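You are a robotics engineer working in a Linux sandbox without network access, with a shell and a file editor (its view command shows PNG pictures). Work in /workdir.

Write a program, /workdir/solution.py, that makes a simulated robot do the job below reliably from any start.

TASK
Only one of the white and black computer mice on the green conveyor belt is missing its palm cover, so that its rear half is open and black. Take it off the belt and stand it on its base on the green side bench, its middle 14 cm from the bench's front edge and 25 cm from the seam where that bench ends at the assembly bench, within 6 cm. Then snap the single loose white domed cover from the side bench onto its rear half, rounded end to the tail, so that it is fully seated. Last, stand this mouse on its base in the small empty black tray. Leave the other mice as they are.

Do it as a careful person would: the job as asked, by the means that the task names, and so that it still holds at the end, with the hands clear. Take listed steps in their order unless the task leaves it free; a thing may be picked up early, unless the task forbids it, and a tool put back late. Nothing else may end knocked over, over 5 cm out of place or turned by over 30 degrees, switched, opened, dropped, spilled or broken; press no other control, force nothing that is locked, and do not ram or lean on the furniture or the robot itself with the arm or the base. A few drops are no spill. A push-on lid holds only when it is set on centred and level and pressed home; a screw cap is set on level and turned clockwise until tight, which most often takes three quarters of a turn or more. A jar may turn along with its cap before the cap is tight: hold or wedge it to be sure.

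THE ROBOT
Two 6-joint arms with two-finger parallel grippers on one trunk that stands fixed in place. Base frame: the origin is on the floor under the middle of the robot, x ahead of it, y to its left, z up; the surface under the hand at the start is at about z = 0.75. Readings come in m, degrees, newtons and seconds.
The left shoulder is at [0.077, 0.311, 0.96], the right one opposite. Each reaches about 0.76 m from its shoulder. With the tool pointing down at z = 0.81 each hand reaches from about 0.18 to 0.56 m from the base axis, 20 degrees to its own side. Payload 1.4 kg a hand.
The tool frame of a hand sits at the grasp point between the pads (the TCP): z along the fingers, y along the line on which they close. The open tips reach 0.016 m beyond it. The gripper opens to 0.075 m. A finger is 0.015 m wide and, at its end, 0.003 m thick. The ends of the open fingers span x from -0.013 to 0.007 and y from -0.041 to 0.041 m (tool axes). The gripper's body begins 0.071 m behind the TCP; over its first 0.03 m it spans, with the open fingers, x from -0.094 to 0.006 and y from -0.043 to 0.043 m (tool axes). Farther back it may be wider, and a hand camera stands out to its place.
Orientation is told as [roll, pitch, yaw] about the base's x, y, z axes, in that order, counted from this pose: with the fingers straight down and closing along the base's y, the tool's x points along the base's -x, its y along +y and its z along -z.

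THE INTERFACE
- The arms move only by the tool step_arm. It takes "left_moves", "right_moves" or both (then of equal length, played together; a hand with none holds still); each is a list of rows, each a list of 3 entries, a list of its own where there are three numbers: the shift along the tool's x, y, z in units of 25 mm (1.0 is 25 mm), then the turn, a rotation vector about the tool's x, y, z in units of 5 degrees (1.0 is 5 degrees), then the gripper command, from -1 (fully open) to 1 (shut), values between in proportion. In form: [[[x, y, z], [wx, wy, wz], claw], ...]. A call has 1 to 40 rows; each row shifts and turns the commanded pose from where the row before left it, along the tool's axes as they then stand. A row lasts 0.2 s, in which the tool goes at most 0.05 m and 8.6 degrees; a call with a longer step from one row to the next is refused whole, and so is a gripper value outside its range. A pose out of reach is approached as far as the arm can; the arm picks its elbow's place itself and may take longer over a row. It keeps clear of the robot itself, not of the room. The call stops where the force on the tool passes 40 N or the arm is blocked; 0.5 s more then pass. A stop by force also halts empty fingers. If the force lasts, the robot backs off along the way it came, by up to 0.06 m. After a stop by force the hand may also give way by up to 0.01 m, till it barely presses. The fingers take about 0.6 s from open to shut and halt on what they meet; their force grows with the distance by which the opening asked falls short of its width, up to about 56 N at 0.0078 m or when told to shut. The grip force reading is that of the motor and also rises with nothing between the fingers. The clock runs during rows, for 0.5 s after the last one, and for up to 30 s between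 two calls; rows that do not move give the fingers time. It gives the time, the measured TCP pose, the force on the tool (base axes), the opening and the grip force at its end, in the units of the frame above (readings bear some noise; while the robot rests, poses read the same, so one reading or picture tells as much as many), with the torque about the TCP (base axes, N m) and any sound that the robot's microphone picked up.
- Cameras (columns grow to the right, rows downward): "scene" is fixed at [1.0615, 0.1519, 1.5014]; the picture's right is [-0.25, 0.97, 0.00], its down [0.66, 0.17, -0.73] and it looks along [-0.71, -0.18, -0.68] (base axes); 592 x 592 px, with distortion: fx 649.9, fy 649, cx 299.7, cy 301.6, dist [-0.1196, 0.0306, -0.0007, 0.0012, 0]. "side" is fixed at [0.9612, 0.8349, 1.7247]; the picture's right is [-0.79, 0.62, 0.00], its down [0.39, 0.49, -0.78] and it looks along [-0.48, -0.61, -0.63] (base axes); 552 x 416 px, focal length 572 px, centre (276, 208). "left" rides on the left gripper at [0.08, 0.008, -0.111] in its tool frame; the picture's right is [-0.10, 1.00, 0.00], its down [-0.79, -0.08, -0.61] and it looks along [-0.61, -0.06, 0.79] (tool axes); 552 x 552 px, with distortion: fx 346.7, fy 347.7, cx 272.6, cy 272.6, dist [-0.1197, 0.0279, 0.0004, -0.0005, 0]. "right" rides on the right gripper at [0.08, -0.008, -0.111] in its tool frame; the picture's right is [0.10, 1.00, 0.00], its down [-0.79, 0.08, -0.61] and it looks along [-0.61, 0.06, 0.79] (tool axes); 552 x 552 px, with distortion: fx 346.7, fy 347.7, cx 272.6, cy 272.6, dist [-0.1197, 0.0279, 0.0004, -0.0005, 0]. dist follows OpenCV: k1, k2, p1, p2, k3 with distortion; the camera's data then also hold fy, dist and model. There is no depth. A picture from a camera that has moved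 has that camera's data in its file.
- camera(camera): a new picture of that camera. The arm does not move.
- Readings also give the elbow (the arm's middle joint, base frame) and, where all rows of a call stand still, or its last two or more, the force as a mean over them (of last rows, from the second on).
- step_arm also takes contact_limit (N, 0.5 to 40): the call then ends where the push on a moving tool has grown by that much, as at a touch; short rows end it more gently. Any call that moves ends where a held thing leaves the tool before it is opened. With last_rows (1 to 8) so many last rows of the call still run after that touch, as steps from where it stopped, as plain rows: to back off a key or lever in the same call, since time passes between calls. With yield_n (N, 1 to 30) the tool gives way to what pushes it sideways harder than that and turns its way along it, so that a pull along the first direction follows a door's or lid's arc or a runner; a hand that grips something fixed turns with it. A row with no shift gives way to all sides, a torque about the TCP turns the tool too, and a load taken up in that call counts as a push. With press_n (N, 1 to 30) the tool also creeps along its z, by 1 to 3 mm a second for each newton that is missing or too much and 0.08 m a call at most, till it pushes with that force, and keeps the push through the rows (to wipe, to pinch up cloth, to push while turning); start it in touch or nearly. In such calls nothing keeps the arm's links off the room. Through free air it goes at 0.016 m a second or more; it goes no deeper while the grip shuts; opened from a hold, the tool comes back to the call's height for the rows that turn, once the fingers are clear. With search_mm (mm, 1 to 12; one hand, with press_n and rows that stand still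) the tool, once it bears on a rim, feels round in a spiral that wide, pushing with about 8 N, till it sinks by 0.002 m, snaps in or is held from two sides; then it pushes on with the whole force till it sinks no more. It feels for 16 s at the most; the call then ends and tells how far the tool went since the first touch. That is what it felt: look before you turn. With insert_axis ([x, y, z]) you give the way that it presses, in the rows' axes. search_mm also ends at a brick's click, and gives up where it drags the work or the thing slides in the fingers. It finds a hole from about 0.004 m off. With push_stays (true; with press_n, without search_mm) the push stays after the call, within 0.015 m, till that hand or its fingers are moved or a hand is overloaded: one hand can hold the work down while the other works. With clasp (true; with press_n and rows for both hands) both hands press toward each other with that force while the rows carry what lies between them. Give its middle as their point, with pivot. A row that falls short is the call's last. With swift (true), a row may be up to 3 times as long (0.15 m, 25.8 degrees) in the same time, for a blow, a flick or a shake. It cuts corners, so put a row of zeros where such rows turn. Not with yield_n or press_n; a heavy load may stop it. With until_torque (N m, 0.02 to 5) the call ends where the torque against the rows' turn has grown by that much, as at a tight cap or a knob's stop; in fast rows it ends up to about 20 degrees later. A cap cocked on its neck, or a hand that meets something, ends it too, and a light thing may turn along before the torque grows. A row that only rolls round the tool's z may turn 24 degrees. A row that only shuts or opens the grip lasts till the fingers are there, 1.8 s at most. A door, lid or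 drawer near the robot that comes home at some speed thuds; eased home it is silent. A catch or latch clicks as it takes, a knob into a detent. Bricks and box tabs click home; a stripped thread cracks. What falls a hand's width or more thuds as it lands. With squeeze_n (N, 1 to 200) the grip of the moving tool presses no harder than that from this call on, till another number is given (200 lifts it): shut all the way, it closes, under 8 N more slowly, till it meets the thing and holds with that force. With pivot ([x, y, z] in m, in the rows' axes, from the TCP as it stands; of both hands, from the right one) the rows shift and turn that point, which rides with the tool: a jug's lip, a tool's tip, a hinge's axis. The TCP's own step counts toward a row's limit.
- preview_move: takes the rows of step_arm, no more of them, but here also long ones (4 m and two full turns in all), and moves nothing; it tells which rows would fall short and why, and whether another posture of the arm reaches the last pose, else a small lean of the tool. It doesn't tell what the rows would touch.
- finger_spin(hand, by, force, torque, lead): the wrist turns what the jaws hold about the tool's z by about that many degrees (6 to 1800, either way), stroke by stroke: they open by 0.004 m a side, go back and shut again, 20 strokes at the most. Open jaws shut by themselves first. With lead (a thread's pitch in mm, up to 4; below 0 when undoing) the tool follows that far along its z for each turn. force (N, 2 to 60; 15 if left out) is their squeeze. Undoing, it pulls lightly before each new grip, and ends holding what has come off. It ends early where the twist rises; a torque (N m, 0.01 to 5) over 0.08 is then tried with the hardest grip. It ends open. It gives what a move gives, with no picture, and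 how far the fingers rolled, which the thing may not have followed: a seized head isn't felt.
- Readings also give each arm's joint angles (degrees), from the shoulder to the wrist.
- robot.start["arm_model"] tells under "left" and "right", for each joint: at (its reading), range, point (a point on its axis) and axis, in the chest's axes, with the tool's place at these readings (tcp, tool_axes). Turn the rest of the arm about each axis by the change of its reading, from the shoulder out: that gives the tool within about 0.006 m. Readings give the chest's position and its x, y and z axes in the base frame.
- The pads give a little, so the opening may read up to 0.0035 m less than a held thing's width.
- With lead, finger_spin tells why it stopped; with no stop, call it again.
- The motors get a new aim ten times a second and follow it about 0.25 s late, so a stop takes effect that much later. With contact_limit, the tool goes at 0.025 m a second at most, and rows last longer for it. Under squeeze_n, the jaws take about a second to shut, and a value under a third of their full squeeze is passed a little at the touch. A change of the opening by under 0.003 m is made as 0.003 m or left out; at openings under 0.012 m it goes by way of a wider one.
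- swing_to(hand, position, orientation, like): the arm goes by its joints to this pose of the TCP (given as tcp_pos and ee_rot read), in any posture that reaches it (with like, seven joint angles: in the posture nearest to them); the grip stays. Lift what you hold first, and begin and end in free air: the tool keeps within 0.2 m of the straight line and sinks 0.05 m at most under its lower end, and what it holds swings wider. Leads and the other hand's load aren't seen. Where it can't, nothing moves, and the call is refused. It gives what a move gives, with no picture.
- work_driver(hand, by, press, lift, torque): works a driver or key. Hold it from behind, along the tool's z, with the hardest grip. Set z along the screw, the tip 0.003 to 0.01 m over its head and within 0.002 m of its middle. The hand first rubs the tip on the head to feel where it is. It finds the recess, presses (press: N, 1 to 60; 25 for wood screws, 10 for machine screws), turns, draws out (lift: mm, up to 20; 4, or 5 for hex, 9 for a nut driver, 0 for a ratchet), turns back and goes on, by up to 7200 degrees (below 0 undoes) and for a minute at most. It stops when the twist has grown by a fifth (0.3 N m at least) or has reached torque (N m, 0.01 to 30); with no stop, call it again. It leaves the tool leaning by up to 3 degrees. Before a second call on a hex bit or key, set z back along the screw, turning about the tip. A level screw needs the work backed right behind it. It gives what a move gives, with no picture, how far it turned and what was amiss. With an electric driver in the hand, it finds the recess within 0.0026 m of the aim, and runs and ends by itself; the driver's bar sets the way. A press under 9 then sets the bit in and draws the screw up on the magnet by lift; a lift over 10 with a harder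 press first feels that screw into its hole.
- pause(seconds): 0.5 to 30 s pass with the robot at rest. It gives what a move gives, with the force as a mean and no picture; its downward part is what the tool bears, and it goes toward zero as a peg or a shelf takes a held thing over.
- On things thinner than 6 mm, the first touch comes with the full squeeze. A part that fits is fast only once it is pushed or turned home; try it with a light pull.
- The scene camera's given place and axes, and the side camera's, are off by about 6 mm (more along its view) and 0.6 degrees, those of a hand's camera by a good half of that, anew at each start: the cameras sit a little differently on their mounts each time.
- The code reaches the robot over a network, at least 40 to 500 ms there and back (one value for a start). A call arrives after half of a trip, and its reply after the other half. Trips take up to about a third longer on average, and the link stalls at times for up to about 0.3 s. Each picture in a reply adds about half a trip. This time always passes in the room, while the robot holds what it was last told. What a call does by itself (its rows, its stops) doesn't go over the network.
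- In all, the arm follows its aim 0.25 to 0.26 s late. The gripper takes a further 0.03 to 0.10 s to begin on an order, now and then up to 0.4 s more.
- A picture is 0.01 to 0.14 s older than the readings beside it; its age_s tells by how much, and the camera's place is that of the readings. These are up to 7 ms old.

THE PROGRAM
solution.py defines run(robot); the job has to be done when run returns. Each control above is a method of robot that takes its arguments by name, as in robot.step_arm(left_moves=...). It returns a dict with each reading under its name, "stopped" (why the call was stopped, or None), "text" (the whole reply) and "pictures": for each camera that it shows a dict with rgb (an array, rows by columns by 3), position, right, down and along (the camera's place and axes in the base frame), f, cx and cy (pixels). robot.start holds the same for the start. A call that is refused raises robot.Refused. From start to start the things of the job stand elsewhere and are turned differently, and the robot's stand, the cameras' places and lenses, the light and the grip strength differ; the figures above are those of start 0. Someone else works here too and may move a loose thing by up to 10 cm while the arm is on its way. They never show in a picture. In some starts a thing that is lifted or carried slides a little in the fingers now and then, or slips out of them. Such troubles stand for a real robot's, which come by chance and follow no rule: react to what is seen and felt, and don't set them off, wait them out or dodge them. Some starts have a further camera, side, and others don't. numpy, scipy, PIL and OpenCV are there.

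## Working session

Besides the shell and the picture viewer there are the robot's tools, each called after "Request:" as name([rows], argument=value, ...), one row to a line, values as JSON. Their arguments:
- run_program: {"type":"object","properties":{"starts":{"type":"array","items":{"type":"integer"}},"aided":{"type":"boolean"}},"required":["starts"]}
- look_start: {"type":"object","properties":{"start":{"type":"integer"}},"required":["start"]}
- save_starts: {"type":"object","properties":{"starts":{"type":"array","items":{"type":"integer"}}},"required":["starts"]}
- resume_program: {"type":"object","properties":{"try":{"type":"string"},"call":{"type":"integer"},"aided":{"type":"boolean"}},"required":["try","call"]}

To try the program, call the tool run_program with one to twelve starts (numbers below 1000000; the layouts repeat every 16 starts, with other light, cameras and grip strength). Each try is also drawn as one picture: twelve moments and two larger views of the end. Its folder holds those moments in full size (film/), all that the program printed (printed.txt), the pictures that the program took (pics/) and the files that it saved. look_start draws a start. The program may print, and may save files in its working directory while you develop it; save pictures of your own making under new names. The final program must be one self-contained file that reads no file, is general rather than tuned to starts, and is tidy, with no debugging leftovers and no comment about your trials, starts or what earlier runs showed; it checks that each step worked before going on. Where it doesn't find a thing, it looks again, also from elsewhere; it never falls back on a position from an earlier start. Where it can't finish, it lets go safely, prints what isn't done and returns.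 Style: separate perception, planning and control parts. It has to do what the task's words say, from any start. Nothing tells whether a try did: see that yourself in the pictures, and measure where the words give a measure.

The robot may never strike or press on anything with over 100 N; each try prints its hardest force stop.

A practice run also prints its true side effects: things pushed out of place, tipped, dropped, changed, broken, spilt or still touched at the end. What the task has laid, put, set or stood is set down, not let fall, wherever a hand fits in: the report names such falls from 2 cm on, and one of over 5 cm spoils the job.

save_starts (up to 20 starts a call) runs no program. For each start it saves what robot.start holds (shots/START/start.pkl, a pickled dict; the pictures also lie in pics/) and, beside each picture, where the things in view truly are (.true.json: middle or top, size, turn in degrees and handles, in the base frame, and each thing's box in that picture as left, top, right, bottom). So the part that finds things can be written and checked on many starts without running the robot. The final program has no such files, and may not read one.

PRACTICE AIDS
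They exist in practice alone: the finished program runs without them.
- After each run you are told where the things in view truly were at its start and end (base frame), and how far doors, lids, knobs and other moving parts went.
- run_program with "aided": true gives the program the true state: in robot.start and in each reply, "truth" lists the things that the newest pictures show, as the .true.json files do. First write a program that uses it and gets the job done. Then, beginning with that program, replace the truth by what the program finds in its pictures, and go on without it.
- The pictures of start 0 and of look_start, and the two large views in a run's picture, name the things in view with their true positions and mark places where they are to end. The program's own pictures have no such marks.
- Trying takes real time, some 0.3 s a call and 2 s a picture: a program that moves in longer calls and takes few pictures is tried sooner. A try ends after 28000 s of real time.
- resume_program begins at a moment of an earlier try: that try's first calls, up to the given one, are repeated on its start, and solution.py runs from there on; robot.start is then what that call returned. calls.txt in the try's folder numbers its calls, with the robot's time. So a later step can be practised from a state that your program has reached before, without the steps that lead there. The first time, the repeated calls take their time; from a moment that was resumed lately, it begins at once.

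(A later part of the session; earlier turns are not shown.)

```bash
cd /workdir/dev; cat src/70_job*
```

```text
# ======================================================================================
# The job
# ======================================================================================

GOAL_ON_BENCH = pose((0.14, 0.25, 0))       # from the front edge, and from the seam
BENCH_DEPTH = 0.30                          # from the front edge to the belt
SQUEEZE = {"open mouse": 45, "mouse": 45, "cover": 12}    # N
TAIL_FIRST = pose((0, 0, 3 * MM), turn("x", -3.5))        # the fingers then don't drag the main buttons down
PRESSES = ((39, 28), (41, 31), (37, 31))    # where along the mouse (mm), and how hard (N)
WORK_AREA = flat_pose(0.45, 0.0, TABLE_HEIGHT, 0), 0.52   # its middle and its radius
LOOKOUTS = (("right", 0.36, -0.12), ("left", 0.6, 0.2), ("left", 0.36, 0.1), ("right", 0.34, -0.35),
            ("right", 0.6, -0.02), ("left", 0.62, 0.38))
MOST_STEPS, MOST_TROUBLES = 24, 10


def centred(error, slack=1):
    """Whether a cover at this pose relative to its seat lies in its guides."""
    return max(*abs(error[:3, 3]) / MM / [1.4, 1.4, 2.8], np.linalg.norm(rotvec(error)) / 2.2) < slack


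def stands_in(tray, mouse):
    """Whether a mouse stands upright on the tray's floor."""
    local = inv(tray) @ mouse
    inside = (abs(apply(local, footprint("mouse"))[:, :2]) < np.array(BLOCKS["tray"][:2]) * MM - 2 * MM).all()
    return bool(inside and lean_of(local) < 6 and local[2, 3] < TRAY_FLOOR + 8 * MM)


class Job:
    """What is known of the room, and the steps of the work."""

    def __init__(self, robot):
        self.robot = robot
        self.arms = {side: Arm(robot, side) for side in SIDES}
        self.working = None
        self.bench, self.views = None, []
        self.mouse, self.cover, self.tray = Thing("open mouse"), Thing("cover"), Thing("tray")
        self.other_mice = []
        self.on_bench = self.in_tray = False
        self.presses = 0

    @property
    def covered(self):
        """Whether the cover lies on the mouse, snapped or not."""
        return self.mouse.kind == "mouse"

    @property
    def snapped(self):
        return self.covered and any(arm.heard_snap for arm in self.arms.values())

    def forget_snap(self):
        for arm in self.arms.values():
            arm.heard_snap = False

    # ---------------------------------------------------------------- looking

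    def use(self, side):
        """Takes all other arms out of the way, and returns this one."""
        for arm in self.arms.values():
            if arm.side != side:
                arm.park()
        self.working = side
        return self.arms.get(side)

    def overview(self, source):
        """A picture from a fixed camera, given by its name, or from a lookout; and the area that it serves for."""
        if source in LOOKOUTS:
            side, x, y = source
            middle = flat_pose(x, y, TABLE_HEIGHT, 0)
            return self.use(side).look_at(middle, 0, 0.42), (middle, 0.26)
        self.use(None)
        return View(self.robot.camera(camera=source)["pictures"][source]), WORK_AREA

    def overviews(self):
        """The pictures of this survey, each taken when it is first needed."""
        fixed = [name for name in ("scene", "side") if name in self.robot.start["pictures"]]
        for k, source in enumerate([*fixed, *LOOKOUTS]):
            if k == len(self.views):
                self.views.append(self.overview(source))
            yield self.views[k]

    def loose_things(self):
        return [self.mouse, self.tray] + [self.cover] * (not self.covered)

    def obstacles(self, thing):
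        return [other for other in self.loose_things() + self.other_mice if other is not thing]

    def find(self, view, kind, *where):
        """The pose of the job's own thing of this kind, leaving aside what belongs to the other mice; or None."""
        for T in find_all(view, kind, *where):
            across, along, _ = apply(inv(self.bench), T[:3, 3])
            if (kind != "open mouse" and across > BENCH_DEPTH) or (kind == "cover" and along < -0.12):
                continue
            if across > 0 and clearance(T[None, :3, 3], 0, self.other_mice) > 5 * MM:
                return T
        return None

    def locate(self, *kinds):
        """Searches the overviews for a thing of one of these kinds; returns its kind and its pose."""
        for view, area in self.overviews():
            for kind in kinds:
                T = self.find(view, kind, *area)
                if T is not None:
                    return kind, T
        raise Trouble("the %s is not in sight" % kinds[0])

    def locate_bench(self):
        views = [View(picture) for picture in self.robot.start["pictures"].values()]
        for view, _ in self.overviews():
            views.append(view)
            bench = find_bench(views)
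            if bench is not None:
                return bench
        raise Trouble("the bench's seam is not in sight")

    def note_other_mice(self, poses):
        """Of finished mice at these poses, keeps those in mind that stand on the belt."""
        for T in poses:
            if apply(inv(self.bench), T[:3, 3])[0] > BENCH_DEPTH:
                self.other_mice = [mouse for mouse in self.other_mice if gap_between(mouse.T, T)[0] > 0.05]
                self.other_mice.append(Thing("mouse", T))

    def survey(self):
        """Finds the bench and the loose things, and sees what still holds of the work so far."""
        self.views, self.other_mice = [], []
        self.bench = self.locate_bench() if self.bench is None else self.bench
        view, area = next(self.overviews())
        self.note_other_mice(find_all(view, "mouse", *area))
        _, self.tray.T = self.locate("tray")
        if self.snapped:
            with suppress(Trouble):     # on the tray's rim it only shows from close by, where it was last held
                self.mouse.kind, self.mouse.T = self.locate("mouse", "open mouse")
        elif self.on_bench:
            _, self.mouse.T = self.locate("open mouse", "mouse", "mouse front")
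            self.examine(hand_over_nose(self.mouse.T))
        else:
            _, self.mouse.T = self.locate("open mouse")
        if not self.covered:
            _, self.cover.T = self.locate("cover")
            self.on_bench = self.on_bench and self.mouse_at_goal(0.045)
            self.forget_snap()

    def spot(self, arm, thing, heading):
        """Finds a thing from a little way off, and from elsewhere if that won't do; returns the picture."""
        for aside, distance in ((0, 0.27), (45, 0.33), (-45, 0.33)):
            view = arm.look_at(thing.T, heading + aside, distance)
            for scope in ((0.045, 15, UPRIGHT), (0.14, 180, UPRIGHT), (0.14, 180, LEANING)):
                T = self.find(view, thing.kind, level(thing.T), *scope)
                if T is not None:
                    thing.T = T
                    return view
        raise Trouble("the %s is not where it was" % thing.kind)

    def inspect(self, arm, thing, heading):
        """Sees with this arm where a thing and its neighbours are."""
        view = self.spot(arm, thing, heading)
        if thing is self.mouse and not self.on_bench:
            around = find_all(view, "mouse", level(thing.T), 0.22)
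            self.note_other_mice(T for T in around if gap_between(T, thing.T)[0] > 0.05)
        for other in self.obstacles(thing):
            if gap_between(other.T, thing.T)[0] < 0.2:
                where = other.kind, level(other.T), 0.045, 15
                other.T = (find_all(view, *where) or find_all(arm.look_at(other.T, heading), *where) or [other.T])[0]

    def examine(self, side):
        """Looks over the mouse's nose to see whether the cover lies on or against its rear, and how."""
        front = Thing("mouse front", self.mouse.T)
        view = self.spot(self.use(side), front, yaw_of(front.T) + 90)
        whole = find_all(view, "mouse", front.T, 0.02, 0)
        cover = find_cover_by(view, front.T)
        cover = front.T @ SEAT if cover is None and whole else cover
        self.mouse.kind, self.mouse.T = "open mouse", front.T
        if cover is not None and clearance(apply(cover, footprint("cover")), 0, [self.mouse]) < 0:
            self.mouse.kind, self.cover.T = "mouse", cover

    def rehearse(self, arm, base, tool):
        """Sees a thing with the empty hand held much as it will be with its load, which will then hide some of it."""
        expected = base.T
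        self.inspect(arm, base, heading_of(base.T @ tool))
        if not close(expected, base.T, 0.045, 15):
            raise Trouble("the %s has moved" % base.kind)
        arm.travel(pose(HOVER * UP) @ base.T @ tool)
        self.sight(arm.look(), base)

    def sight(self, view, thing, held=False):
        """Updates the pose of a thing that should be close to where it was."""
        T = track(view, thing.kind, thing.T, held)
        if T is None:
            T = (find_all(view, thing.kind, thing.T, 0.04, 15) + [None])[0]
        if T is None:
            raise Trouble("the %s is not where it was" % thing.kind)
        thing.T = T

    def check_hold(self, arm):
        """Sees how the load lies in the fingers now; returns the picture, with the load masked."""
        view, thing = arm.look(), arm.load
        thing.T = arm.T @ arm.held
        if not arm.holds():
            raise Trouble("the %s is not in the fingers" % thing.kind)
        self.sight(view, thing, held=True)
        arm.held = inv(arm.T) @ thing.T
        mask_out(view, thing.kind, thing.T)
        return view

    def cover_error(self, arm, grasp):
        """Sees the cover and the mouse under it from above; returns the cover's pose relative to its seat."""
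        arm.travel(pose(HOVER * UP) @ self.cover.T @ grasp)
        view, body = arm.look(), Thing("open mouse", self.mouse.T)
        self.sight(view, self.cover)
        mask_out(view, "cover", self.cover.T)
        self.sight(view, body)
        self.mouse.T = body.T
        if not shows_cover(view, self.cover.T, self.mouse.T):
            raise Trouble("the cover is not on the mouse")
        return inv(self.mouse.T @ SEAT) @ self.cover.T

    def mouse_at_goal(self, within):
        miss = np.linalg.norm((self.mouse.T - self.bench @ GOAL_ON_BENCH)[:2, 3])
        return bool(miss < within and lean_of(self.mouse.T) < 15)

    # ---------------------------------------------------------------- handling

    def descend(self, arm, thing, tool, heights):
        """Brings the tool down to a pose on a thing, and looks at each height before it goes on."""
        def aim(height):
            return thing.T @ pose((0, 0, height)) @ tool

        arm.travel(aim(heights[0]))
        for height in heights:
            for _ in range(3):
                if joint_room(arm.side, aim(heights[-1])) < -2:
                    raise Trouble("the %s is out of reach" % thing.kind)
                arm.move(aim(height), 0.05, 1.2 * MM + 0.05 * height)
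                self.sight(arm.look(), thing)
                miss = gap_between(arm.T, aim(height))[0]
                if miss < 2.5 * MM + 0.07 * height:
                    break
            if miss > 6 * MM + 0.15 * height:
                raise Trouble("the hand does not get to the %s" % thing.kind)

    def pick(self, arm, thing, grasp, lift):
        """Grips a thing and lifts it; returns the pose in which it rested."""
        self.descend(arm, thing, grasp, (HOVER, 15 * MM, 0))
        arm.shut(SQUEEZE[thing.kind])
        if not arm.holds():
            raise Trouble("the fingers missed the %s" % thing.kind)
        self.sight(arm.look(), thing)
        rest = thing.T
        arm.load, arm.held = thing, inv(arm.T) @ rest
        arm.way_back = shifted(arm.T, lift * UP), lift
        arm.move(arm.way_back[0], 0.05)
        self.check_hold(arm)
        return rest

    def fetch(self, thing, base, ends, costs):
        """Takes a thing and carries it over the best of the ends, which are given in the frame of the base.

        Returns the arm that holds it; or None, if it had to set the thing down on the way.
        """
        def plan(sides):
            return plan_carry(thing, base.T, ends, costs, self.bench, self.obstacles(thing), sides)

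        rough = plan(SIDES)
        heading = heading_of(thing.T @ rough.grasp) if rough else 0
        first = rough.side if rough else nearer_side(thing.T)
        for side in sorted(SIDES, key=lambda side: side != first):
            arm = self.use(side)
            self.inspect(arm, thing, heading)
            carry = plan([side])
            if carry and not carry.relay and base in self.loose_things():
                self.rehearse(arm, base, inv(base.T) @ carry.end @ carry.grasp)
                carry = plan([side])
            if carry:
                break
        else:
            raise Trouble("no hand can take the %s" % thing.kind)
        try:
            rest = self.pick(arm, thing, carry.grasp, carry.height)
        except Trouble:
            thing.failed.append(carry)
            raise
        rest = level(rest) if propped(rest) else rest
        table = TABLE_HEIGHT if carry.relay else base.T[2, 3]
        arm.move(carried_over(rest, carry.end, table + carry.height) @ inv(arm.held), 0.1)
        if carry.relay:
            self.set_down(arm, carry.height)
            return None
        return arm

    def let_go(self, arm):
        """Opens the fingers and lifts them clear; returns the picture from there."""
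        arm.load.T = arm.T @ arm.held
        arm.open()
        arm.move(shifted(arm.T, HOVER * UP), 0.06)
        return arm.look()

    def set_down(self, arm, height):
        """Lowers the load from about this height until it stands, lets go, and sees where it is."""
        thing, meant = arm.load, arm.T @ arm.held
        if thing is self.mouse and held_by_nose(arm.held):
            meant = meant @ TAIL_FIRST
        self.check_hold(arm)
        if not close(thing.T, meant, 4 * MM, 2):
            arm.move(meant @ inv(arm.held), 0.05)
        arm.lower(height)
        self.sight(self.let_go(arm), thing)

    def recover(self):
        """Takes a load back to where it came from, and leaves both hands empty, open and clear of the things."""
        for arm in self.arms.values():
            if arm.load is not None and arm.holds():
                lifted, lift = arm.way_back
                with suppress(Trouble):
                    arm.rise(lifted[2, 3])
                    arm.move(lifted, 0.1)
                with suppress(Trouble):
                    arm.lower(lift)
            if arm.load is not None:
                arm.load.T = arm.T @ arm.held
            with suppress(Trouble):
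                if arm.claw > 0:
                    arm.open()
                arm.rise(FREE_HEIGHT)

    # ---------------------------------------------------------------- the steps

    def stand_on_bench(self):
        goal = Thing("goal", self.bench @ GOAL_ON_BENCH)
        arm = self.fetch(self.mouse, goal, *bench_ends(goal.T, self.cover.T, self.tray.T))
        if arm:
            self.set_down(arm, (arm.T @ arm.held)[2, 3] - TABLE_HEIGHT)
            self.on_bench = self.mouse_at_goal(0.025)

    def bring_cover(self):
        arm = self.fetch(self.cover, self.mouse, np.array([SEAT]), np.zeros(1))
        if arm:
            self.lay_cover(arm)

    def lay_cover(self, arm):
        """Guides the held cover down to its seat, watching both, and lets go of it."""
        def over_seat(height):
            return self.mouse.T @ pose((0, 0.5 * MM, height)) @ SEAT @ inv(arm.held)

        def watch():
            self.sight(self.check_hold(arm), self.mouse)
            if self.mouse.T[2, 3] > stood[2, 3] + 0.02:
                raise Trouble("the mouse hangs on the cover")

        stood = self.mouse.T
        watch()
        for height in np.array([38, 24, 12, 6, 3]) * MM:
            for _ in range(3 if height > 5 * MM else 5):
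                if joint_room(arm.side, over_seat(height)) < -1:
                    raise Trouble("the cover's seat is out of reach")
                arm.move(over_seat(height), 0.04, 0.8 * MM + 0.04 * height)
                watch()
                miss = np.linalg.norm((inv(self.mouse.T) @ self.cover.T - SEAT)[:2, 3] - [0, 0.5 * MM])
                if miss < 0.7 * MM + 0.12 * height:
                    break
        arm.push(over_seat(0), arm.held[:3, 3], -2.5 * self.mouse.T[:3, 2])
        self.mouse.kind = "mouse"
        self.let_go(arm)

    def hand_for_cover(self):
        """The arm and the grasp for the cover that lies on the mouse, once that arm has seen it."""
        hand = hand_for_seat(self.mouse.T, self.cover.T, self.working)
        if hand is None:
            raise Trouble("no hand can reach the cover on the mouse")
        if hand[0] != self.working:
            self.examine(hand[0])
        if not self.covered:
            raise Trouble("the cover is not on the mouse")
        return self.arms[hand[0]], hand[1]

    def seat_cover(self):
        """Presses the cover home if it lies centred on the mouse, and else lays it anew."""
        arm, grasp = self.hand_for_cover()
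        if self.presses < len(PRESSES) and centred(self.cover_error(arm, grasp)):
            self.presses += 1
            self.press(arm, heading_of(SEAT @ grasp), *PRESSES[self.presses - 1])
            if not centred(self.cover_error(arm, grasp), 2):
                self.forget_snap()
        else:
            self.presses = 0
            self.examine(arm.side)
            arm, grasp = self.hand_for_cover()
            self.pick(arm, self.cover, grasp, CARRY_HEIGHTS[2])
            self.mouse.kind = "open mouse"
            self.lay_cover(arm)

    def press(self, arm, heading, y, force):
        """Pushes on the cover's dome with the shut fingertips."""
        tool = tips_at(y, np.interp(y, [33, 47], [40.2, 33.9]), heading)
        arm.shut(30)
        self.descend(arm, self.mouse, tool, (15 * MM, 4 * MM))
        arm.push(self.mouse.T @ tool, (0, 0, 16 * MM), -force * self.mouse.T[:3, 2])
        arm.ease_off(12 * MM)
        arm.move(shifted(arm.T, 10 * MM * UP), 0.05)
        arm.open()
        self.cover.T = self.mouse.T @ SEAT

    def stand_in_tray(self):
        if gap_between(self.mouse.T, self.tray.T)[0] < 0.05:
            arm = self.use(nearer_side(self.tray.T))
            self.inspect(arm, self.mouse, 0)
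            self.check_tray(arm)
        ends, costs = tray_ends()
        arm = None if self.in_tray else self.fetch(self.mouse, self.tray, ends, costs)
        if not arm:
            return
        height = CARRY_HEIGHTS[1] - TRAY_FLOOR
        self.sight(self.check_hold(arm), self.tray)
        k = best_end(arm.side, arm.T, arm.held, self.tray.T @ ends, costs)
        if k is None:
            raise Trouble("the tray is out of reach")
        above = pose(height * UP) @ ends[k]
        for _ in range(4):
            arm.move(self.tray.T @ above @ inv(arm.held), 0.06, 2 * MM)
            self.sight(self.check_hold(arm), self.tray)
            if close(self.mouse.T, self.tray.T @ above, 5 * MM, 3):
                break
        self.set_down(arm, height)
        self.check_tray(arm)

    def check_tray(self, arm):
        view = arm.look_at(self.tray.T, heading_of(arm.T))
        self.sight(view, self.mouse)
        mask_out(view, "mouse", self.mouse.T)
        self.sight(view, self.tray)
        self.in_tray = stands_in(self.tray.T, self.mouse.T)

    def steps_left(self):
        steps = ((self.on_bench, self.stand_on_bench, "standing the mouse on the side bench"),
                 (self.covered, self.bring_cover, "laying the cover on the mouse"),
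                 (self.snapped, self.seat_cover, "snapping the cover home"),
                 (self.in_tray, self.stand_in_tray, "standing the mouse in the tray"))
        return [(step, words) for done, step, words in steps if not done]


def run(robot):
    job, surveyed, troubles = Job(robot), False, 0
    for _ in range(MOST_STEPS):
        if not job.steps_left() or troubles == MOST_TROUBLES:
            break
        try:
            if not surveyed:
                job.survey()
                surveyed = True
            job.steps_left()[0][0]()
        except (Trouble, ValueError) as trouble:
            print("Looking again, because", trouble)
            surveyed, troubles = False, troubles + 1
            job.recover()
    with suppress(Trouble):
        job.use(None)
    left = [words for _, words in job.steps_left()]
    print("Not done: " + "; ".join(left) if left else "Done.")
```

```bash
cd /workdir/dev; cat src/41_plan*; cat src/40_kin*
```

```text
# ======================================================================================
# Planning: where to look from, how to hold a thing, and which way to carry it
# ======================================================================================

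HOVER = 50 * MM                                 # from this height the hand goes straight down to a thing
CARRY_HEIGHTS = np.array([22, 36, 44, 50]) * MM
RELAY_COST = 30.0                               # of setting a thing down on the way, to take it anew
RETRY_COST = 8.0                                # of a grasp, for each time that it has failed
THUMB_BUTTONS = [(y, z) for y in range(-26, 5, 3) for z in (19, 23, 27)]


def tool_rotation(heading, tilt):
    """Fingers down, leaning towards the heading; the camera is on the side away from it."""
    return turn("z", heading) @ turn("y", -tilt) @ DOWN


def heading_of(tool):
    return np.degrees(np.arctan2(-tool[0, 1], tool[1, 1]))


def viewpoint(side, mount, place, heading, distance):
    """A tool pose from which the hand's camera sees a place beside the fingers, looking roughly along the heading."""
    options = []
    for by in range(-180, 180, 15):
        for tilt in (0, 10, 20, 30):
            R = tool_rotation(heading + by, tilt)
            ray = R @ mount[:3, :3] @ unit([0, -0.2, 1])
            T = pose(place - distance * ray - R @ mount[:3, 3], R)
            T[2, 3] = max(T[2, 3], TABLE_HEIGHT + 0.12)
            options.append((abs(by) + 1.5 * tilt + 50 * max(8 - joint_room(side, T), 0), T))
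    return min(options, key=lambda option: option[0])[1]


def tips_at(y, z, heading, tilt=0):
    """The tool's pose in the mouse's frame with the fingertips at y and z (mm); heading 90 is towards the tail."""
    return pose((0, y * MM, z * MM), tool_rotation(heading, tilt)) @ pose((0, 0, -16 * MM))


def mouse_grasps(tilts):
    """(cost, tool pose) of the ways to pinch the mouse's base from the sides, behind or before its thumb buttons.

    Before them, only fingers that lean well towards the tail keep their load off the main buttons.
    """
    grasps = []
    for heading in (90, -90):
        for tilt in tilts:
            at_nose = 14.0 if heading > 0 and tilt >= 36 else 50.0
            for places, cost in ((range(20, 37), 0.0), (range(-34, -47, -1), at_nose)):
                for y in places:
                    tool = tips_at(y, 4 + 6 * np.sin(np.radians(tilt)), heading, tilt)
                    finger = apply(tool, np.r_[np.reshape(FINGER_TIP, (-1, 3)), FINGER_ROOT] * MM)[:, 1:] / MM
                    rim = cv2.convexHull(finger.astype(np.float32))
                    if max(cv2.pointPolygonTest(rim, point, True) for point in THUMB_BUTTONS) < -4:
                        grasps.append((cost + 0.006 * tilt ** 2 + (heading < 0), tool))
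                        break
    return grasps


def held_by_nose(mouse_in_tool):
    return apply(inv(mouse_in_tool), (0, 0, 16 * MM))[1] < -20 * MM


def cover_grasps():
    return [(0.4 * abs(tilt) + 20 * (heading < 0), inv(SEAT) @ tips_at(24, 18, heading, tilt))
            for heading in (90, -90) for tilt in (0, -8, 10, 20, 30)]


def hand_balls():
    """Centres (tool frame) and radii of balls that fill the lower part of the open hand and its camera."""
    edge = [[4, 2, 13, 4], [-3, 2, 13, 4], [3, 3, 0, 4], [-14, 2, 0, 4], [3, 4, -12, 5], [-25, 2, -12, 5],
            [0, 8, -30, 8], [-40, 4, -30, 8], [0, 18, -60, 12], [-75, 12, -68, 14], [-88, -37, -76, 12]]
    one = np.array(edge, float) + [0, 37.5, 0, 0]
    balls = np.r_[one, one * [1, -1, 1, 1], [[80, 0, -111, 26]]] * MM
    return balls[:, :3], balls[:, 3]


GRASPS = {"open mouse": mouse_grasps((0, 8, 16, 24, 28, 32, 36, 40, 44, 47)),
          "mouse": mouse_grasps((0, 8, 16, 24, 30)),
          "cover": cover_grasps()}
HAND_POINTS, HAND_RADII = hand_balls()


def clearance(points, radii, obstacles):
    """The least distance between each set of balls and the obstacles."""
    least = np.ones(points.shape[:-2])
    for thing in obstacles:
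        half_x, half_y, corner, wall, ridge = (np.array(entry) * MM for entry in BLOCKS[thing.kind])
        local = apply(inv(level(thing.T)), points)
        d = abs(local[..., :2]) - [half_x - corner, half_y - corner]
        beside = np.linalg.norm(np.maximum(d, 0), axis=-1) + np.minimum(d.max(-1), 0) - corner
        beside, above = np.maximum(beside, -beside - wall), local[..., 2] - np.interp(local[..., 1], *ridge)
        distance = np.where((beside > 0) & (above > 0), np.hypot(beside, above), np.maximum(beside, above))
        least = np.minimum(least, (distance - radii).min(-1))
    return least


def footprint(kind):
    half_x, half_y, corner = BLOCKS[kind][:3]
    flanks = [[x, y, 0] for x in (-half_x, half_x) for y in np.linspace(corner - half_y, half_y - corner, 5)]
    return np.r_[rounded_rectangle(half_x, half_y, corner, 0), flanks] * MM


def hold_costs(side, kind, frame, poses, obstacles):
    """For each pose of a thing in a frame and each grasp, what it costs to take it or set it down there.

    The frame is one that the arm has seen, with the arm's own errors in it. That decides what is in reach,
    while the room around the hand is that of the level table. What can't be done costs infinitely much.
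    """
    costs, grasps = map(np.array, zip(*GRASPS[kind]))
    tools = np.asarray(poses)[:, None] @ grasps
    room = np.minimum(joint_room(side, frame @ tools), joint_room(side, pose(HOVER * UP) @ frame @ tools) + 5)
    hand = placed((frame if propped(frame) else level(frame)) @ tools, HAND_POINTS)
    free = clearance(hand, HAND_RADII, obstacles) / MM
    total = costs / 2 + 0.03 * np.maximum(25 - room, 0) ** 2 + 0.4 * np.maximum(15 - free, 0)
    return np.where((room > 3) & (free > 0), total, np.inf)


def link_costs(kind, starts, ends, obstacles):
    """The least cost of taking a thing from each start to each end, with either arm; both are (frame, poses)."""
    return np.min([hold_costs(side, kind, *starts, obstacles)[:, None] + hold_costs(side, kind, *ends, obstacles)
                   for side in SIDES], (0, 3))


def free_spots(kind, bench, obstacles):
    """Poses, in the side bench's frame, at which a thing can be set down on it."""
    spots = np.array([flat_pose(x, y, 0, yaw) for x in (0.10, 0.14, 0.18) for y in np.arange(0.06, 0.31, 0.04)
                      for yaw in range(0, 360, 15)])
    return spots[clearance(placed(bench @ spots, footprint(kind)), 0, obstacles) > 0.03]


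def carried_over(start, end, height):
    """The pose of a thing that rested at the start, turned like the end and held over it at a height (z)."""
    return pose((*end[:2, 3], height), turn("z", yaw_of(end) - yaw_of(start)) @ start[:3, :3])


def carry_height(side, thing, end, grasp, obstacles):
    """The lowest height over the table at which the straight way to the end is free and within reach, or None."""
    points = np.r_[HAND_POINTS, apply(inv(grasp), footprint(thing.kind))]
    radii = np.r_[HAND_RADII, np.zeros(len(points) - len(HAND_RADII))]

    def way(start, height):
        A, B = (carried_over(start, place, TABLE_HEIGHT + height) @ grasp for place in (start, end))
        return np.array(straight_path(side, A, B, np.linspace(0, 1, 30)))

    for height in CARRY_HEIGHTS:
        if joint_room(side, way(thing.T, height)).min() < 0:
            return None
        free = clearance(placed(way(level(thing.T), height), points), radii, obstacles)
        if free.min() > min(13 * MM, free[0] - MM) or (height == CARRY_HEIGHTS[-1] and free.min() > 0):
            return height
    return None


class Carry:
    """One way of moving a thing: arm, tool pose on the thing, where to, how high, and whether that is a relay."""

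    def __init__(self, side, grasp, end, height, relay):
        self.side, self.grasp, self.end, self.height, self.relay = side, grasp, end, height, relay


def plan_carry(thing, base, ends, end_costs, bench, obstacles, sides=SIDES):
    """The best next carry that takes a thing to one of the ends, which are given in the frame of the base,
    or to a spot from which it can get there; None if there is none."""
    spots = free_spots(thing.kind, bench, obstacles)
    onward = (link_costs(thing.kind, (bench, spots), (base, ends), obstacles) + end_costs).min(1)
    targets, costs = np.r_[base @ ends, bench @ spots], np.r_[end_costs, RELAY_COST + onward]
    costs += 0.02 * abs(wrap(np.array([yaw_of(T) for T in targets]) - yaw_of(thing.T)))
    options = []
    for side in sides:
        failures = [sum(carry.side == side and carry.grasp is grasp for carry in thing.failed)
                    for _, grasp in GRASPS[thing.kind]]
        taking = hold_costs(side, thing.kind, thing.T, [np.eye(4)], obstacles) + RETRY_COST * np.array(failures)
        setting = [hold_costs(side, thing.kind, *where, obstacles) for where in ((base, ends), (bench, spots))]
        total = taking + np.concatenate(setting) + costs[:, None]
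        options += [(total[i, k], side, i, k) for i, k in np.argwhere(np.isfinite(total))]
    best_cost, best = np.inf, None
    for cost, side, i, k in sorted(options)[:300]:
        if cost >= best_cost:
            break
        grasp = GRASPS[thing.kind][k][1]
        height = carry_height(side, thing, targets[i], grasp, obstacles)
        if height is not None and cost + 0.15 * (height - CARRY_HEIGHTS[0]) / MM < best_cost:
            best_cost = cost + 0.15 * (height - CARRY_HEIGHTS[0]) / MM
            best = Carry(side, grasp, targets[i], height, i >= len(ends))
    return best


def best_end(side, tool, held, ends, costs):
    """Of the ends for a thing that the tool holds at the pose `held`, the index of the best in reach, or None."""
    tools = ends @ inv(held)
    room = np.minimum(joint_room(side, tools), joint_room(side, pose(CARRY_HEIGHTS[1] * UP) @ tools))
    turns = abs(joints_for(side, tools) - joints_for(side, tool))[:, [0, 5]].sum(1)
    total = np.where(room > 1, costs + 0.03 * np.maximum(20 - room, 0) ** 2 + 0.1 * turns, np.inf)
    return int(total.argmin()) if np.isfinite(total.min()) else None


def hand_for_seat(mouse, cover, preferred):
    """The arm and the grasp with which to reach both a cover that lies on the mouse and its seat, or None."""
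    costs = {side: hold_costs(side, "cover", mouse, [SEAT, inv(mouse) @ cover], []).mean(0) + 10 * (side != preferred)
             for side in SIDES}
    side = min(SIDES, key=lambda side: costs[side].min())
    return (side, GRASPS["cover"][costs[side].argmin()][1]) if np.isfinite(costs[side].min()) else None


def nearer_side(T):
    return "left" if T[1, 3] > 0 else "right"


def hand_over_nose(mouse):
    """The arm whose camera best gets to look over a mouse's nose at its rear."""
    return max(SIDES, key=lambda side: joint_room(side, level(mouse) @ tips_at(0, 100, 90)))


def tray_ends():
    """The mouse's possible poses in the tray's frame, and their costs."""
    turns = np.arange(-45, 46, 7.5)
    ends = [flat_pose(0, 0, TRAY_FLOOR, yaw + half) for half in (0, 180) for yaw in turns]
    return np.array(ends), np.tile(0.002 * turns ** 2, 2)


def bench_ends(goal, cover, tray):
    """The mouse's possible poses in the goal's frame; their costs tell how hard the later steps are from there."""
    ends = np.array([flat_pose(0, 0, 0, yaw) for yaw in np.arange(0, 360, 7.5)])
    seating = np.min([hold_costs(side, "cover", goal, ends @ SEAT, []).min(1) for side in SIDES], 0)
    covering = np.minimum(link_costs("cover", (cover, [np.eye(4)]), (goal, ends @ SEAT), [])[0], RELAY_COST + seating)
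    in_tray, tray_costs = tray_ends()
    traying = np.minimum((link_costs("mouse", (goal, ends), (tray, in_tray), []) + tray_costs).min(1), RELAY_COST)
    return ends, 2 * covering + 0.5 * traying


# ======================================================================================
# Planning: the arms' kinematics. Joints: swing, shoulder, elbow, wrist pitch, roll, spin
# ======================================================================================

SIDES = ("left", "right")
ARM_FOOT = {"left": np.array([0.06, 0.3]), "right": np.array([0.06, -0.3])}
SHOULDER_OUT, SHOULDER_HEIGHT = 0.02, 0.96
UPPER_ARM, FOREARM, WRIST_LINK = 0.264, 0.2522, 0.074
ELBOW_STRAIGHT = 13.76
LONGEST_STRETCH, STEADY_STRETCH = 0.5149, 0.5115    # from shoulder to wrist; a straighter arm can't be steered finely
WRIST_TO_TCP = np.array([0.044, 0.0, 0.1663])
DOWN = np.diag([-1.0, 1.0, -1.0])
JOINT_LOW = np.array([-140, -88, 22, -88, -88, -118])
JOINT_HIGH = np.array([140, 118, 160, 88, 88, 118])
STAND_FRONT, STAND_TOP = 0.155, 0.832       # the robot keeps its hands out of this block
SHOULDER_RADIUS = 0.056                     # and out of this ball
HAND_CORNERS = np.array([[0, 45, 28, 15], [0, -45, 28, 15], [0, 58, -40, 17], [0, -58, -40, 17],
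                         [-75, 50, -68, 19], [-75, -50, -68, 19], [80, 0, -111, 34]]) * MM     # centre and radius


def solve_arm(side, T):
    """The joint angles for a tool pose or a stack of them, and the stretch that it takes.

    If that is too long, the angles are those of an arm that points the right way and falls short.
    """
    wrist = T[..., :3, 3] - T[..., :3, :3] @ WRIST_TO_TCP
    dx, dy = wrist[..., 0] - ARM_FOOT[side][0], wrist[..., 1] - ARM_FOOT[side][1]
    swing = np.arctan2(dy, dx)
    c, s, R = np.cos(swing)[..., None], np.sin(swing)[..., None], T[..., :3, :3] @ DOWN
    ahead, across = c * R[..., 0, :] + s * R[..., 1, :], c * R[..., 1, :] - s * R[..., 0, :]
    pitch = np.arctan2(ahead[..., 2], R[..., 2, 2])
    roll, spin = -np.arcsin(np.clip(across[..., 2], -1, 1)), np.arctan2(across[..., 0], across[..., 1])
    out = np.hypot(dx, dy) + WRIST_LINK * np.sin(pitch) - SHOULDER_OUT
    up = wrist[..., 2] + WRIST_LINK * np.cos(pitch) - SHOULDER_HEIGHT
    stretch = np.hypot(out, up)
    span = np.clip(stretch, 0.05, STEADY_STRETCH)
    bend = np.arccos((span ** 2 - UPPER_ARM ** 2 - FOREARM ** 2) / (2 * UPPER_ARM * FOREARM))
    upper = np.arctan2(out, up) - np.arctan2(FOREARM * np.sin(bend), UPPER_ARM + FOREARM * np.cos(bend))
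    elbow = bend + np.radians(ELBOW_STRAIGHT)
    return np.degrees(np.stack([swing, upper, elbow, pitch + np.pi - upper - elbow, roll, spin], -1)), stretch


def joints_for(side, T):
    return solve_arm(side, T)[0]


def tool_at(side, q):
    swing, upper, elbow, flex, roll, spin = q
    pitch = upper + elbow + flex - 180
    angles = np.radians([upper, upper + elbow - ELBOW_STRAIGHT, pitch])
    links = np.array([UPPER_ARM, FOREARM, -WRIST_LINK])
    wrist = turn("z", swing) @ [SHOULDER_OUT + links @ np.sin(angles), 0, SHOULDER_HEIGHT + links @ np.cos(angles)]
    R = turn("z", swing) @ turn("YXZ", [pitch, roll, spin]) @ DOWN
    return pose(wrist + [*ARM_FOOT[side], 0] + R @ WRIST_TO_TCP, R)


def joint_room(side, T):
    """What is left at a pose to the nearest limit, below 0 beyond it: degrees of a joint, or millimetres
    of the arm's stretch or of the hand's way to the robot's body."""
    q, stretch = solve_arm(side, T)
    corners = placed(T, HAND_CORNERS[:, :3])
    off_stand = np.maximum(corners[..., 0] - STAND_FRONT, corners[..., 2] - STAND_TOP)
    off_shoulder = np.linalg.norm(corners - [*ARM_FOOT[side], SHOULDER_HEIGHT], axis=-1) - SHOULDER_RADIUS
    off_body = np.minimum(off_stand, off_shoulder) - HAND_CORNERS[:, 3]
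    return np.min([np.minimum(q - JOINT_LOW, JOINT_HIGH - q).min(-1),
                   (LONGEST_STRETCH - stretch) / MM, off_body.min(-1) / MM], 0)


def straight_path(side, A, B, shares):
    """Poses from A to B on a straight line, turning about the vertical the way that the wrist allows."""
    _, _, z, w = Rotation.from_matrix(B[:3, :3] @ A[:3, :3].T).as_quat()
    change = joints_for(side, B) - joints_for(side, A)
    by_joints = change[0] + change[5]
    twist = by_joints + wrap(2 * np.degrees(np.arctan2(z, w)) - by_joints)
    rest = rotvec(A[:3, :3].T @ turn("z", -twist) @ B[:3, :3])
    return [pose(A[:3, 3] + s * (B[:3, 3] - A[:3, 3]), turn("z", s * twist) @ A[:3, :3] @ from_rotvec(s * rest))
            for s in shares]
```

```bash
cd /workdir/dev; cat tail.py; cat sm.sh; cat t35.py; cat t8.py; ls ../runs | tail -30
```

```text
# ---------------- development only ----------------
import pickle, os, time, traceback
np.set_printoptions(precision=1, suppress=True, linewidth=200)
LOG = []
SPY = None
class Spy:
    def __init__(self, robot):
        self._r = robot; self.start = robot.start; self.Refused = robot.Refused; self.n = 0; self.truth = {}; self.t = 0
    def __getattr__(self, name):
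        f = getattr(self._r, name)
        def g(**kw):
            r = f(**kw); self.n += 1; self.t = r.get('t', self.t)
            for t in r.get('truth') or []: self.truth[t['name']] = t
            e = {k: v for k, v in r.items() if k not in ('pictures', 'truth')}
            extra = [l[:220] for l in r.get('text', '').split('\n') if l and not l.startswith(('left_', 'right_', 'chest', 't:', 'left joints', 'right joints', 'stops so far'))]
            if extra and name != 'camera': print('   !', self.n, name, extra)
            LOG.append(dict(kind='call', n=self.n, name=name, kw=kw, reply=e, truth=r.get('truth')))
            return r
        return g
def _logview(v, side):
    v.n = SPY.n
    LOG.append(dict(kind='view', n=v.n, side=side, rgb=cv2.imencode('.png', v.rgb.astype(np.uint8))[1], T=v.T, focal=v.focal, centre=v.centre, dist=v.dist, hidden=np.packbits(v.hidden)))
_look = Arm.look
def look(self):
    v = _look(self); _logview(v, self.side); LOG[-1].update(gap=self.gap, mount=self.mount, tool=self.T)
    return v
Arm.look = look
_fit = fit_shape
def fit_shape(view, shape, T0, *a, **k):
    f = _fit(view, shape, T0, *a, **k)
    name = [n for n, s in globals().items() if s is shape and n.isupper()]
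    if name:
        if not hasattr(view, 'n'): _logview(view, 'fixed')
        LOG.append(dict(kind='fit', n=view.n, shape=name[0], T0=T0, T=f.T, support=f.support, count=f.count))
    return f
def six(T): return np.r_[T[:3, 3] / MM, rotvec(T)].round(1)
def where(T): return '(%d %d %d h%d l%d)' % (*(T[:3, 3] / MM), wrap(yaw_of(T) + 90), lean_of(T))
_track = track
def track(view, kind, guess, *a, **k):
    i0 = len(LOG); T = _track(view, kind, guess, *a, **k); fs = [e for e in LOG[i0:] if e['kind'] == 'fit']
    LOG.append(dict(kind='track', n=view.n, what=kind, guess=guess, T=T, hidden=np.packbits(view.hidden)))
    print('      .', view.n, kind, ['%.2f/%d' % (e['support'], e['count']) for e in fs], None if T is None else six(inv(guess) @ T))
    return T
_find_all = find_all
def find_all(view, kind, guess, radius, *a, **k):
    t0 = time.process_time(); F = _find_all(view, kind, guess, radius, *a, **k)
    LOG.append(dict(kind='find', n=SPY.n, what=kind, guess=guess, radius=radius, found=F, hidden=np.packbits(view.hidden)))
    print('    ?', SPY.n, kind, radius, [where(T) for T in F], '%.1fs' % (time.process_time() - t0))
    return F
_plan = plan_carry
def plan_carry(thing, *a, **k):
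    p = _plan(thing, *a, **k)
    if p:
        G = SEAT @ p.grasp if thing.kind == 'cover' else p.grasp
        print('  plan', SPY.n, thing.kind, where(thing.T), p.side, 'y%d h%d t%d' % (apply(G, [0, 0, .016])[1] / MM, heading_of(G), np.degrees(np.arccos(min(1, -G[2, 2]))).round()), '->', where(p.end), 'z%d' % (p.height / MM), 'RELAY' * int(p.relay), 'room %d' % joint_room(p.side, thing.T @ p.grasp))
    else: print('  plan', SPY.n, thing.kind, where(thing.T), None)
    return p
def _wrap(name):
    f = getattr(Job, name)
    def g(self, *a, **k):
        print('#', SPY.n, 't=%d' % SPY.t, name)
        try: return f(self, *a, **k)
        except Trouble as e:
            if name != 'recover': print('   TROUBLE', SPY.n, e, [x.name for x in traceback.extract_tb(e.__traceback__)[1:]])
            raise
    setattr(Job, name, g)
for _n in ('examine', 'rehearse', 'survey', 'stand_on_bench', 'bring_cover', 'lay_cover', 'seat_cover', 'press', 'stand_in_tray', 'recover'): _wrap(_n)
_ce = Job.cover_error
def cover_error(self, *a):
    e = _ce(self, *a); print('error', SPY.n, six(e), centred(e)); return e
Job.cover_error = cover_error
_fcb = find_cover_by
def find_cover_by(view, mouse):
    T = _fcb(view, mouse); print('cover by', SPY.n, None if T is None else six(inv(mouse @ SEAT) @ T)); return T
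_si = stands_in
def stands_in(a, b):
    r = _si(a, b); print('in tray', six(inv(a) @ b), r); return r
_lower = Arm.lower
def lower(self, expected):
    z = self.T[2, 3]; n = SPY.n
    try: _lower(self, expected)
    finally: print('lowered', SPY.n, 'expected %.0f went %.0f' % (expected / MM, (z - self.T[2, 3]) / MM), 'F', [e['reply'][self.side + '_wrist_force'][2] for e in LOG if e['kind'] == 'call' and e['n'] > n][-5:], 'dz', -np.diff([z] + [e['reply'][self.side + '_tcp_pos'][2] for e in LOG if e['kind'] == 'call' and e['n'] > n]) / MM)
Arm.lower = lower
_run = run
def run(robot):
    global SPY
    import contextlib
    SPY = Spy(robot)
    with open('out.txt', 'w', buffering=1) as f, contextlib.redirect_stdout(f):
        try: _run(SPY)
        except Exception: traceback.print_exc(file=f)
        print('end', SPY.n, 't=%d' % SPY.t)
    pickle.dump(LOG, open('log.pkl', 'wb'))
    print(''.join(l for l in open('out.txt') if l.startswith(('Looking', 'Done', 'Not done', 'Traceback', 'end')))[:400])
#!/bin/bash
# summary of the runs with this prefix
for d in /workdir/runs/$1*; do echo "== $(basename $d)"; grep -E "${2:-TROUBLE|Traceback|Error|^error|^lowered|^in tray|   !|Done|Not done|^end|plan .*(RELAY|None)}" $d/out.txt | cut -c1-${3:-170}; done
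from lib import *
L,V=load(sys.argv[1]); a,b=map(int,sys.argv[2].split('-')); h=sys.argv[3] if len(sys.argv)>3 else 'left'
aim=None
d=json.load(open('/workdir/runs/%s/pics/000_%s.json'%(sys.argv[1],h)))
def cam(d): return pose(d['position'],np.array([d['right'],d['down'],d['along']]).T)
v=next(e for e in L if e['kind']=='view' and e['side']==h)
for e in L:
    if e['kind']=='call' and h+'_moves' in e['kw']:
        r=e['reply']; T=tool(r,h)
        if aim is None:
            p=[x for x in L if x['kind']=='call' and x['n']<e['n'] and h+'_tcp_pos' in x['reply']]
            aim=tool(p[-1]['reply'],h) if p else None
            if aim is None:
                y=-.1229 if h=='right' else .5088
                aim=cam(d)@inv(pose([.08,.008,-.111],np.array([unit([-.1,1,0]),unit([-.79,-.08,-.61]),unit([-.61,-.06,.79])]).T)); aim[:3,:3]=Rotation.from_matrix(aim[:3,:3]).as_matrix()
        for s,w,_ in e['kw'][h+'_moves']: aim=aim@pose(np.array(s)*.025,from_rotvec(np.array(w)*5))
        if a<=e['n']<=b:
            print(e['n'],len(e['kw'][h+'_moves']),'aim',(aim[:3,3]/MM).round(),joints_for(h,aim).round(1)[1:4],'%.0f'%joint_room(h,aim),'| got',(T[:3,3]/MM).round(),joints_for(h,T).round(1)[1:4],'read',np.array(r[h+'_joint angles'])[[1,3,4]],'F',r[h+'_wrist_force'][2],[l[:90] for l in r['text'].split('\n') if 'reach' in l or 'short' in l])
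        if r['stopped'] or 'out of reach' in r['text']: aim=T
from lib import *
def world(s):
    T=truth(s); bx,by=T['side bench']['top'][:2]; bench=flat_pose(bx-.14,by-.24,.75,0)
    m=T['loose-covered mouse']; mouse=Thing('open mouse',flat_pose(*m['centre'][:2],.753,m['yaw'])); cover=Thing('cover',flat_pose(bx,by-.15,.75,-90))
    tray=Thing('tray',flat_pose(*T['black tray']['top'][:2],.75,T['black tray']['yaw']))
    others=[Thing('mouse',flat_pose(bx+.26,by+.22,.753,-90)),Thing('mouse',flat_pose(bx+.248,by-.093,.753,-105))]
    return bench,mouse,cover,tray,others
def gd(kind,g):
    tip=apply(g if kind!='cover' else SEAT@g,[0,0,.016])/MM; G=g if kind!='cover' else SEAT@g
    return 'y%d h%d t%d'%(tip[1],heading_of(G),np.degrees(np.arccos(min(1,-G[2,2]))).round())
def pd(t,p): return 'NONE' if p is None else '%s %s h%d->%d z%d%s'%(p.side[0],gd(t.kind,p.grasp),wrap(yaw_of(t.T)+90),wrap(yaw_of(p.end)+90),p.height/MM,' RELAY' if p.relay else '')
def whole(bench,mouse,cover,tray,others,rng=None):
    goal=bench@pose((.14,.25,0)); o=[]
    def noisy(T):
        if rng is None: return T
        return pose(T[:3,3]+rng.normal(0,[.004,.004,.004])+[0,0,.003],from_rotvec(rng.normal(0,[2.3,2.3,1.3]))@T[:3,:3])
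    def go(t,base,ends,costs,obs):
        for _ in range(3):
            t.T=noisy(level(t.T)); base.T=noisy(level(base.T)); p=plan_carry(t,base.T,ends,costs,bench,obs); o.append(pd(t,p))
            if p is None: return False
            t.T=level(p.end)
            if not p.relay: return True
    if go(mouse,Thing('goal',goal),*bench_ends(goal,cover.T,tray.T),others+[cover,tray]):
        if not go(cover,mouse,np.array([SEAT]),np.zeros(1),others+[mouse,tray]): return o
        mouse.kind='mouse'
        go(mouse,tray,*tray_ends(),others+[tray])
    return o
if __name__=='__main__':
  for s in range(16):
    t0=time.time(); print(s,' | '.join(whole(*world(s))),round(time.time()-t0,1))
034_start200008
034_start200009
034_start200010
034_start200011
035_start10
035_start13
036_start10
036_start13
037_start200010
037_start200012
037_start200013
037_start200014
037_start200015
037_start210005
037_start210008
037_start210010
038_start200013
038_start210008
039_start200010
039_start200013
039_start210008
039_start220005
039_start220011
039_start220014
040_start200010
040_start200011
040_start220006
040_start220009
040_start220011
040_start220012
```

```bash
cd /workdir/dev; export OMP_NUM_THREADS=1 OPENBLAS_NUM_THREADS=1; grep -v '^      \.' ../runs/040_start200010/out.txt | cut -c1-220 | tail -40; python t8.py
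```

```text
    ? 3 mouse 0.52 ['(647 401 749 h0 l0)', '(635 89 749 h-14 l0)'] 4.4s
    ? 3 tray 0.52 ['(420 -149 747 h102 l0)'] 2.1s
    ? 3 open mouse 0.52 ['(693 190 750 h-2 l0)'] 4.5s
    ? 3 cover 0.52 [] 2.4s
    ? 4 cover 0.52 ['(386 30 749 h0 l0)', '(661 83 750 h-19 l0)'] 3.1s
# 4 t=10 stand_on_bench
  plan 4 open mouse (693 190 750 h-2 l0) left y-36 h89 t36 -> (388 186 750 h23 l0) z22  room 38
    ? 7 open mouse 0.045 ['(694 188 750 h-3 l1)'] 0.1s
    ? 7 mouse 0.22 [] 2.8s
    ? 7 mouse 0.045 ['(636 88 748 h-15 l1)'] 0.2s
  plan 7 open mouse (694 188 750 h-3 l1) left y-36 h89 t36 -> (388 186 750 h30 l0) z36  room 33
lowered 48 expected 38 went 45 F [3.7, 3.9, 2.7, 4.2, 5.9] dz [3.4 5.6 3.1 3.4 3.6 4.7 1.2 2.8 1.9 2.4 1.3 2.  1.7 0.5 1.2 1.3 1.7 1.9 0.8]
# 52 t=101 bring_cover
  plan 52 cover (386 30 749 h0 l0) left y24 h89 t0 -> (426 202 761 h30 l9) z50  room 50
    ? 56 cover 0.045 ['(389 32 748 h0 l0)'] 0.1s
    ? 56 open mouse 0.045 ['(393 183 752 h29 l1)'] 0.1s
    ? 56 tray 0.045 ['(415 -150 749 h102 l1)'] 0.1s
  plan 56 cover (389 32 748 h0 l0) left y24 h89 t0 -> (426 202 765 h29 l8) z50  room 49
# 56 t=107 rehearse
    ? 59 open mouse 0.045 ['(390 185 749 h29 l1)'] 0.2s
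    ? 59 cover 0.045 ['(386 34 745 h0 l2)'] 0.1s
  plan 62 cover (386 34 745 h0 l2) left y24 h89 t0 -> (423 202 762 h29 l9) z50  room 48
# 79 t=138 lay_cover
# 104 t=167 seat_cover
error 106 [-0.  -0.3  1.   0.3 -0.2 -0.2] True
# 106 t=169 press
   ! 113 step_arm ['heard: snap']
error 119 [ 0.2  0.1 -0.5 -0.1 -0.1 -0.2] True
# 119 t=190 stand_in_tray
  plan 119 mouse (389 183 750 h29 l1) left y28 h89 t30 -> (415 -150 753 h-62 l1) z36  room 37
    ? 122 mouse 0.045 ['(389 183 749 h29 l1)'] 0.2s
  plan 122 mouse (389 183 749 h29 l1) left y28 h89 t30 -> (415 -150 753 h-62 l1) z36  room 37
# 122 t=194 rehearse
    ? 125 tray 0.045 ['(419 -151 753 h102 l1)'] 0.1s
  plan 128 mouse (389 183 749 h29 l1) left y28 h89 t30 -> (422 -153 759 h-62 l0) z36  room 37
lowered 153 expected 32 went 20 F [-0.8, 1.3, 0.1, 0.5, 0.1] dz [10.5  1.4  1.8  5.2  1.6 -0.4]
    ? 157 mouse 0.04 ['(416 -150 757 h-63 l1)'] 0.2s
in tray [  -3.8   12.7    2.3   -1.1   -3.5 -167.3] True
Done.
end 162 t=257
0 l y23 h-89 t16 h154->150 z22 | r y24 h89 t0 h0->150 z50 | r y20 h89 t0 h150->110 z36 1.6
1 l y20 h89 t8 h-63->-37 z22 | l y24 h89 t8 h0->-37 z50 | r y20 h89 t0 h-37->-72 z36 1.6
2 l y20 h-89 t24 h-150->-135 z22 | l y24 h89 t0 h0->-135 z50 | r y28 h-89 t8 h-135->-95 z36 1.6
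3 l y29 h89 t32 h-60->-45 z22 | l y24 h89 t0 h0->-45 z50 | r y20 h89 t0 h-45->41 z36 1.6
4 l y25 h89 t24 h16->-45 z22 | l y24 h89 t0 h0->-45 z50 | r y20 h89 t0 h-45->45 z36 1.5
5 l y-36 h89 t36 h-65->-90 z22 | l y24 h89 t0 h0->-90 z50 | r y35 h-89 t0 h-90->-93 z36 1.8
6 l y20 h-89 t36 h167->-127 z22 | l y24 h89 t0 h0->-127 z50 | r y23 h-89 t16 h-127->-174 z36 1.7
7 l y20 h-89 t24 h-171->150 z22 | r y24 h89 t0 h0->150 z50 | r y35 h-89 t0 h150->144 z36 2.1
8 l y-36 h89 t36 h-26->-90 z22 | l y24 h89 t0 h0->-90 z50 | r y35 h-89 t0 h-90->-93 z36 1.9
9 l y29 h89 t32 h8->7 z22 | l y24 h89 t0 h0->7 z50 | r y25 h89 t24 h7->64 z36 1.6
10 l y-36 h89 t36 h-3->30 z22 | l y24 h89 t0 h0->30 z50 | l y28 h89 t30 h30->-62 z36 1.7
11 l y25 h89 t24 h-9->-45 z22 | l y24 h89 t0 h0->-45 z50 | r y20 h89 t0 h-45->-46 z36 1.2
12 l y27 h89 t28 h0->59 z22 | l y24 h89 t8 h0->59 z50 | l y28 h-89 t8 h59->73 z36 1.3
13 l y-36 h89 t36 h-35->-90 z22 | l y24 h89 t0 h0->-90 z50 | r y35 h-89 t0 h-90->-172 z36 1.3
14 l y-35 h89 t40 h-29->-90 z22 | l y24 h89 t0 h0->-90 z50 | r y35 h-89 t0 h-90->-162 z36 1.4
15 l y34 h89 t40 h-40->-82 z22 | l y24 h89 t0 h0->-82 z50 | r y28 h-89 t8 h-82->-142 z36 1.3
```

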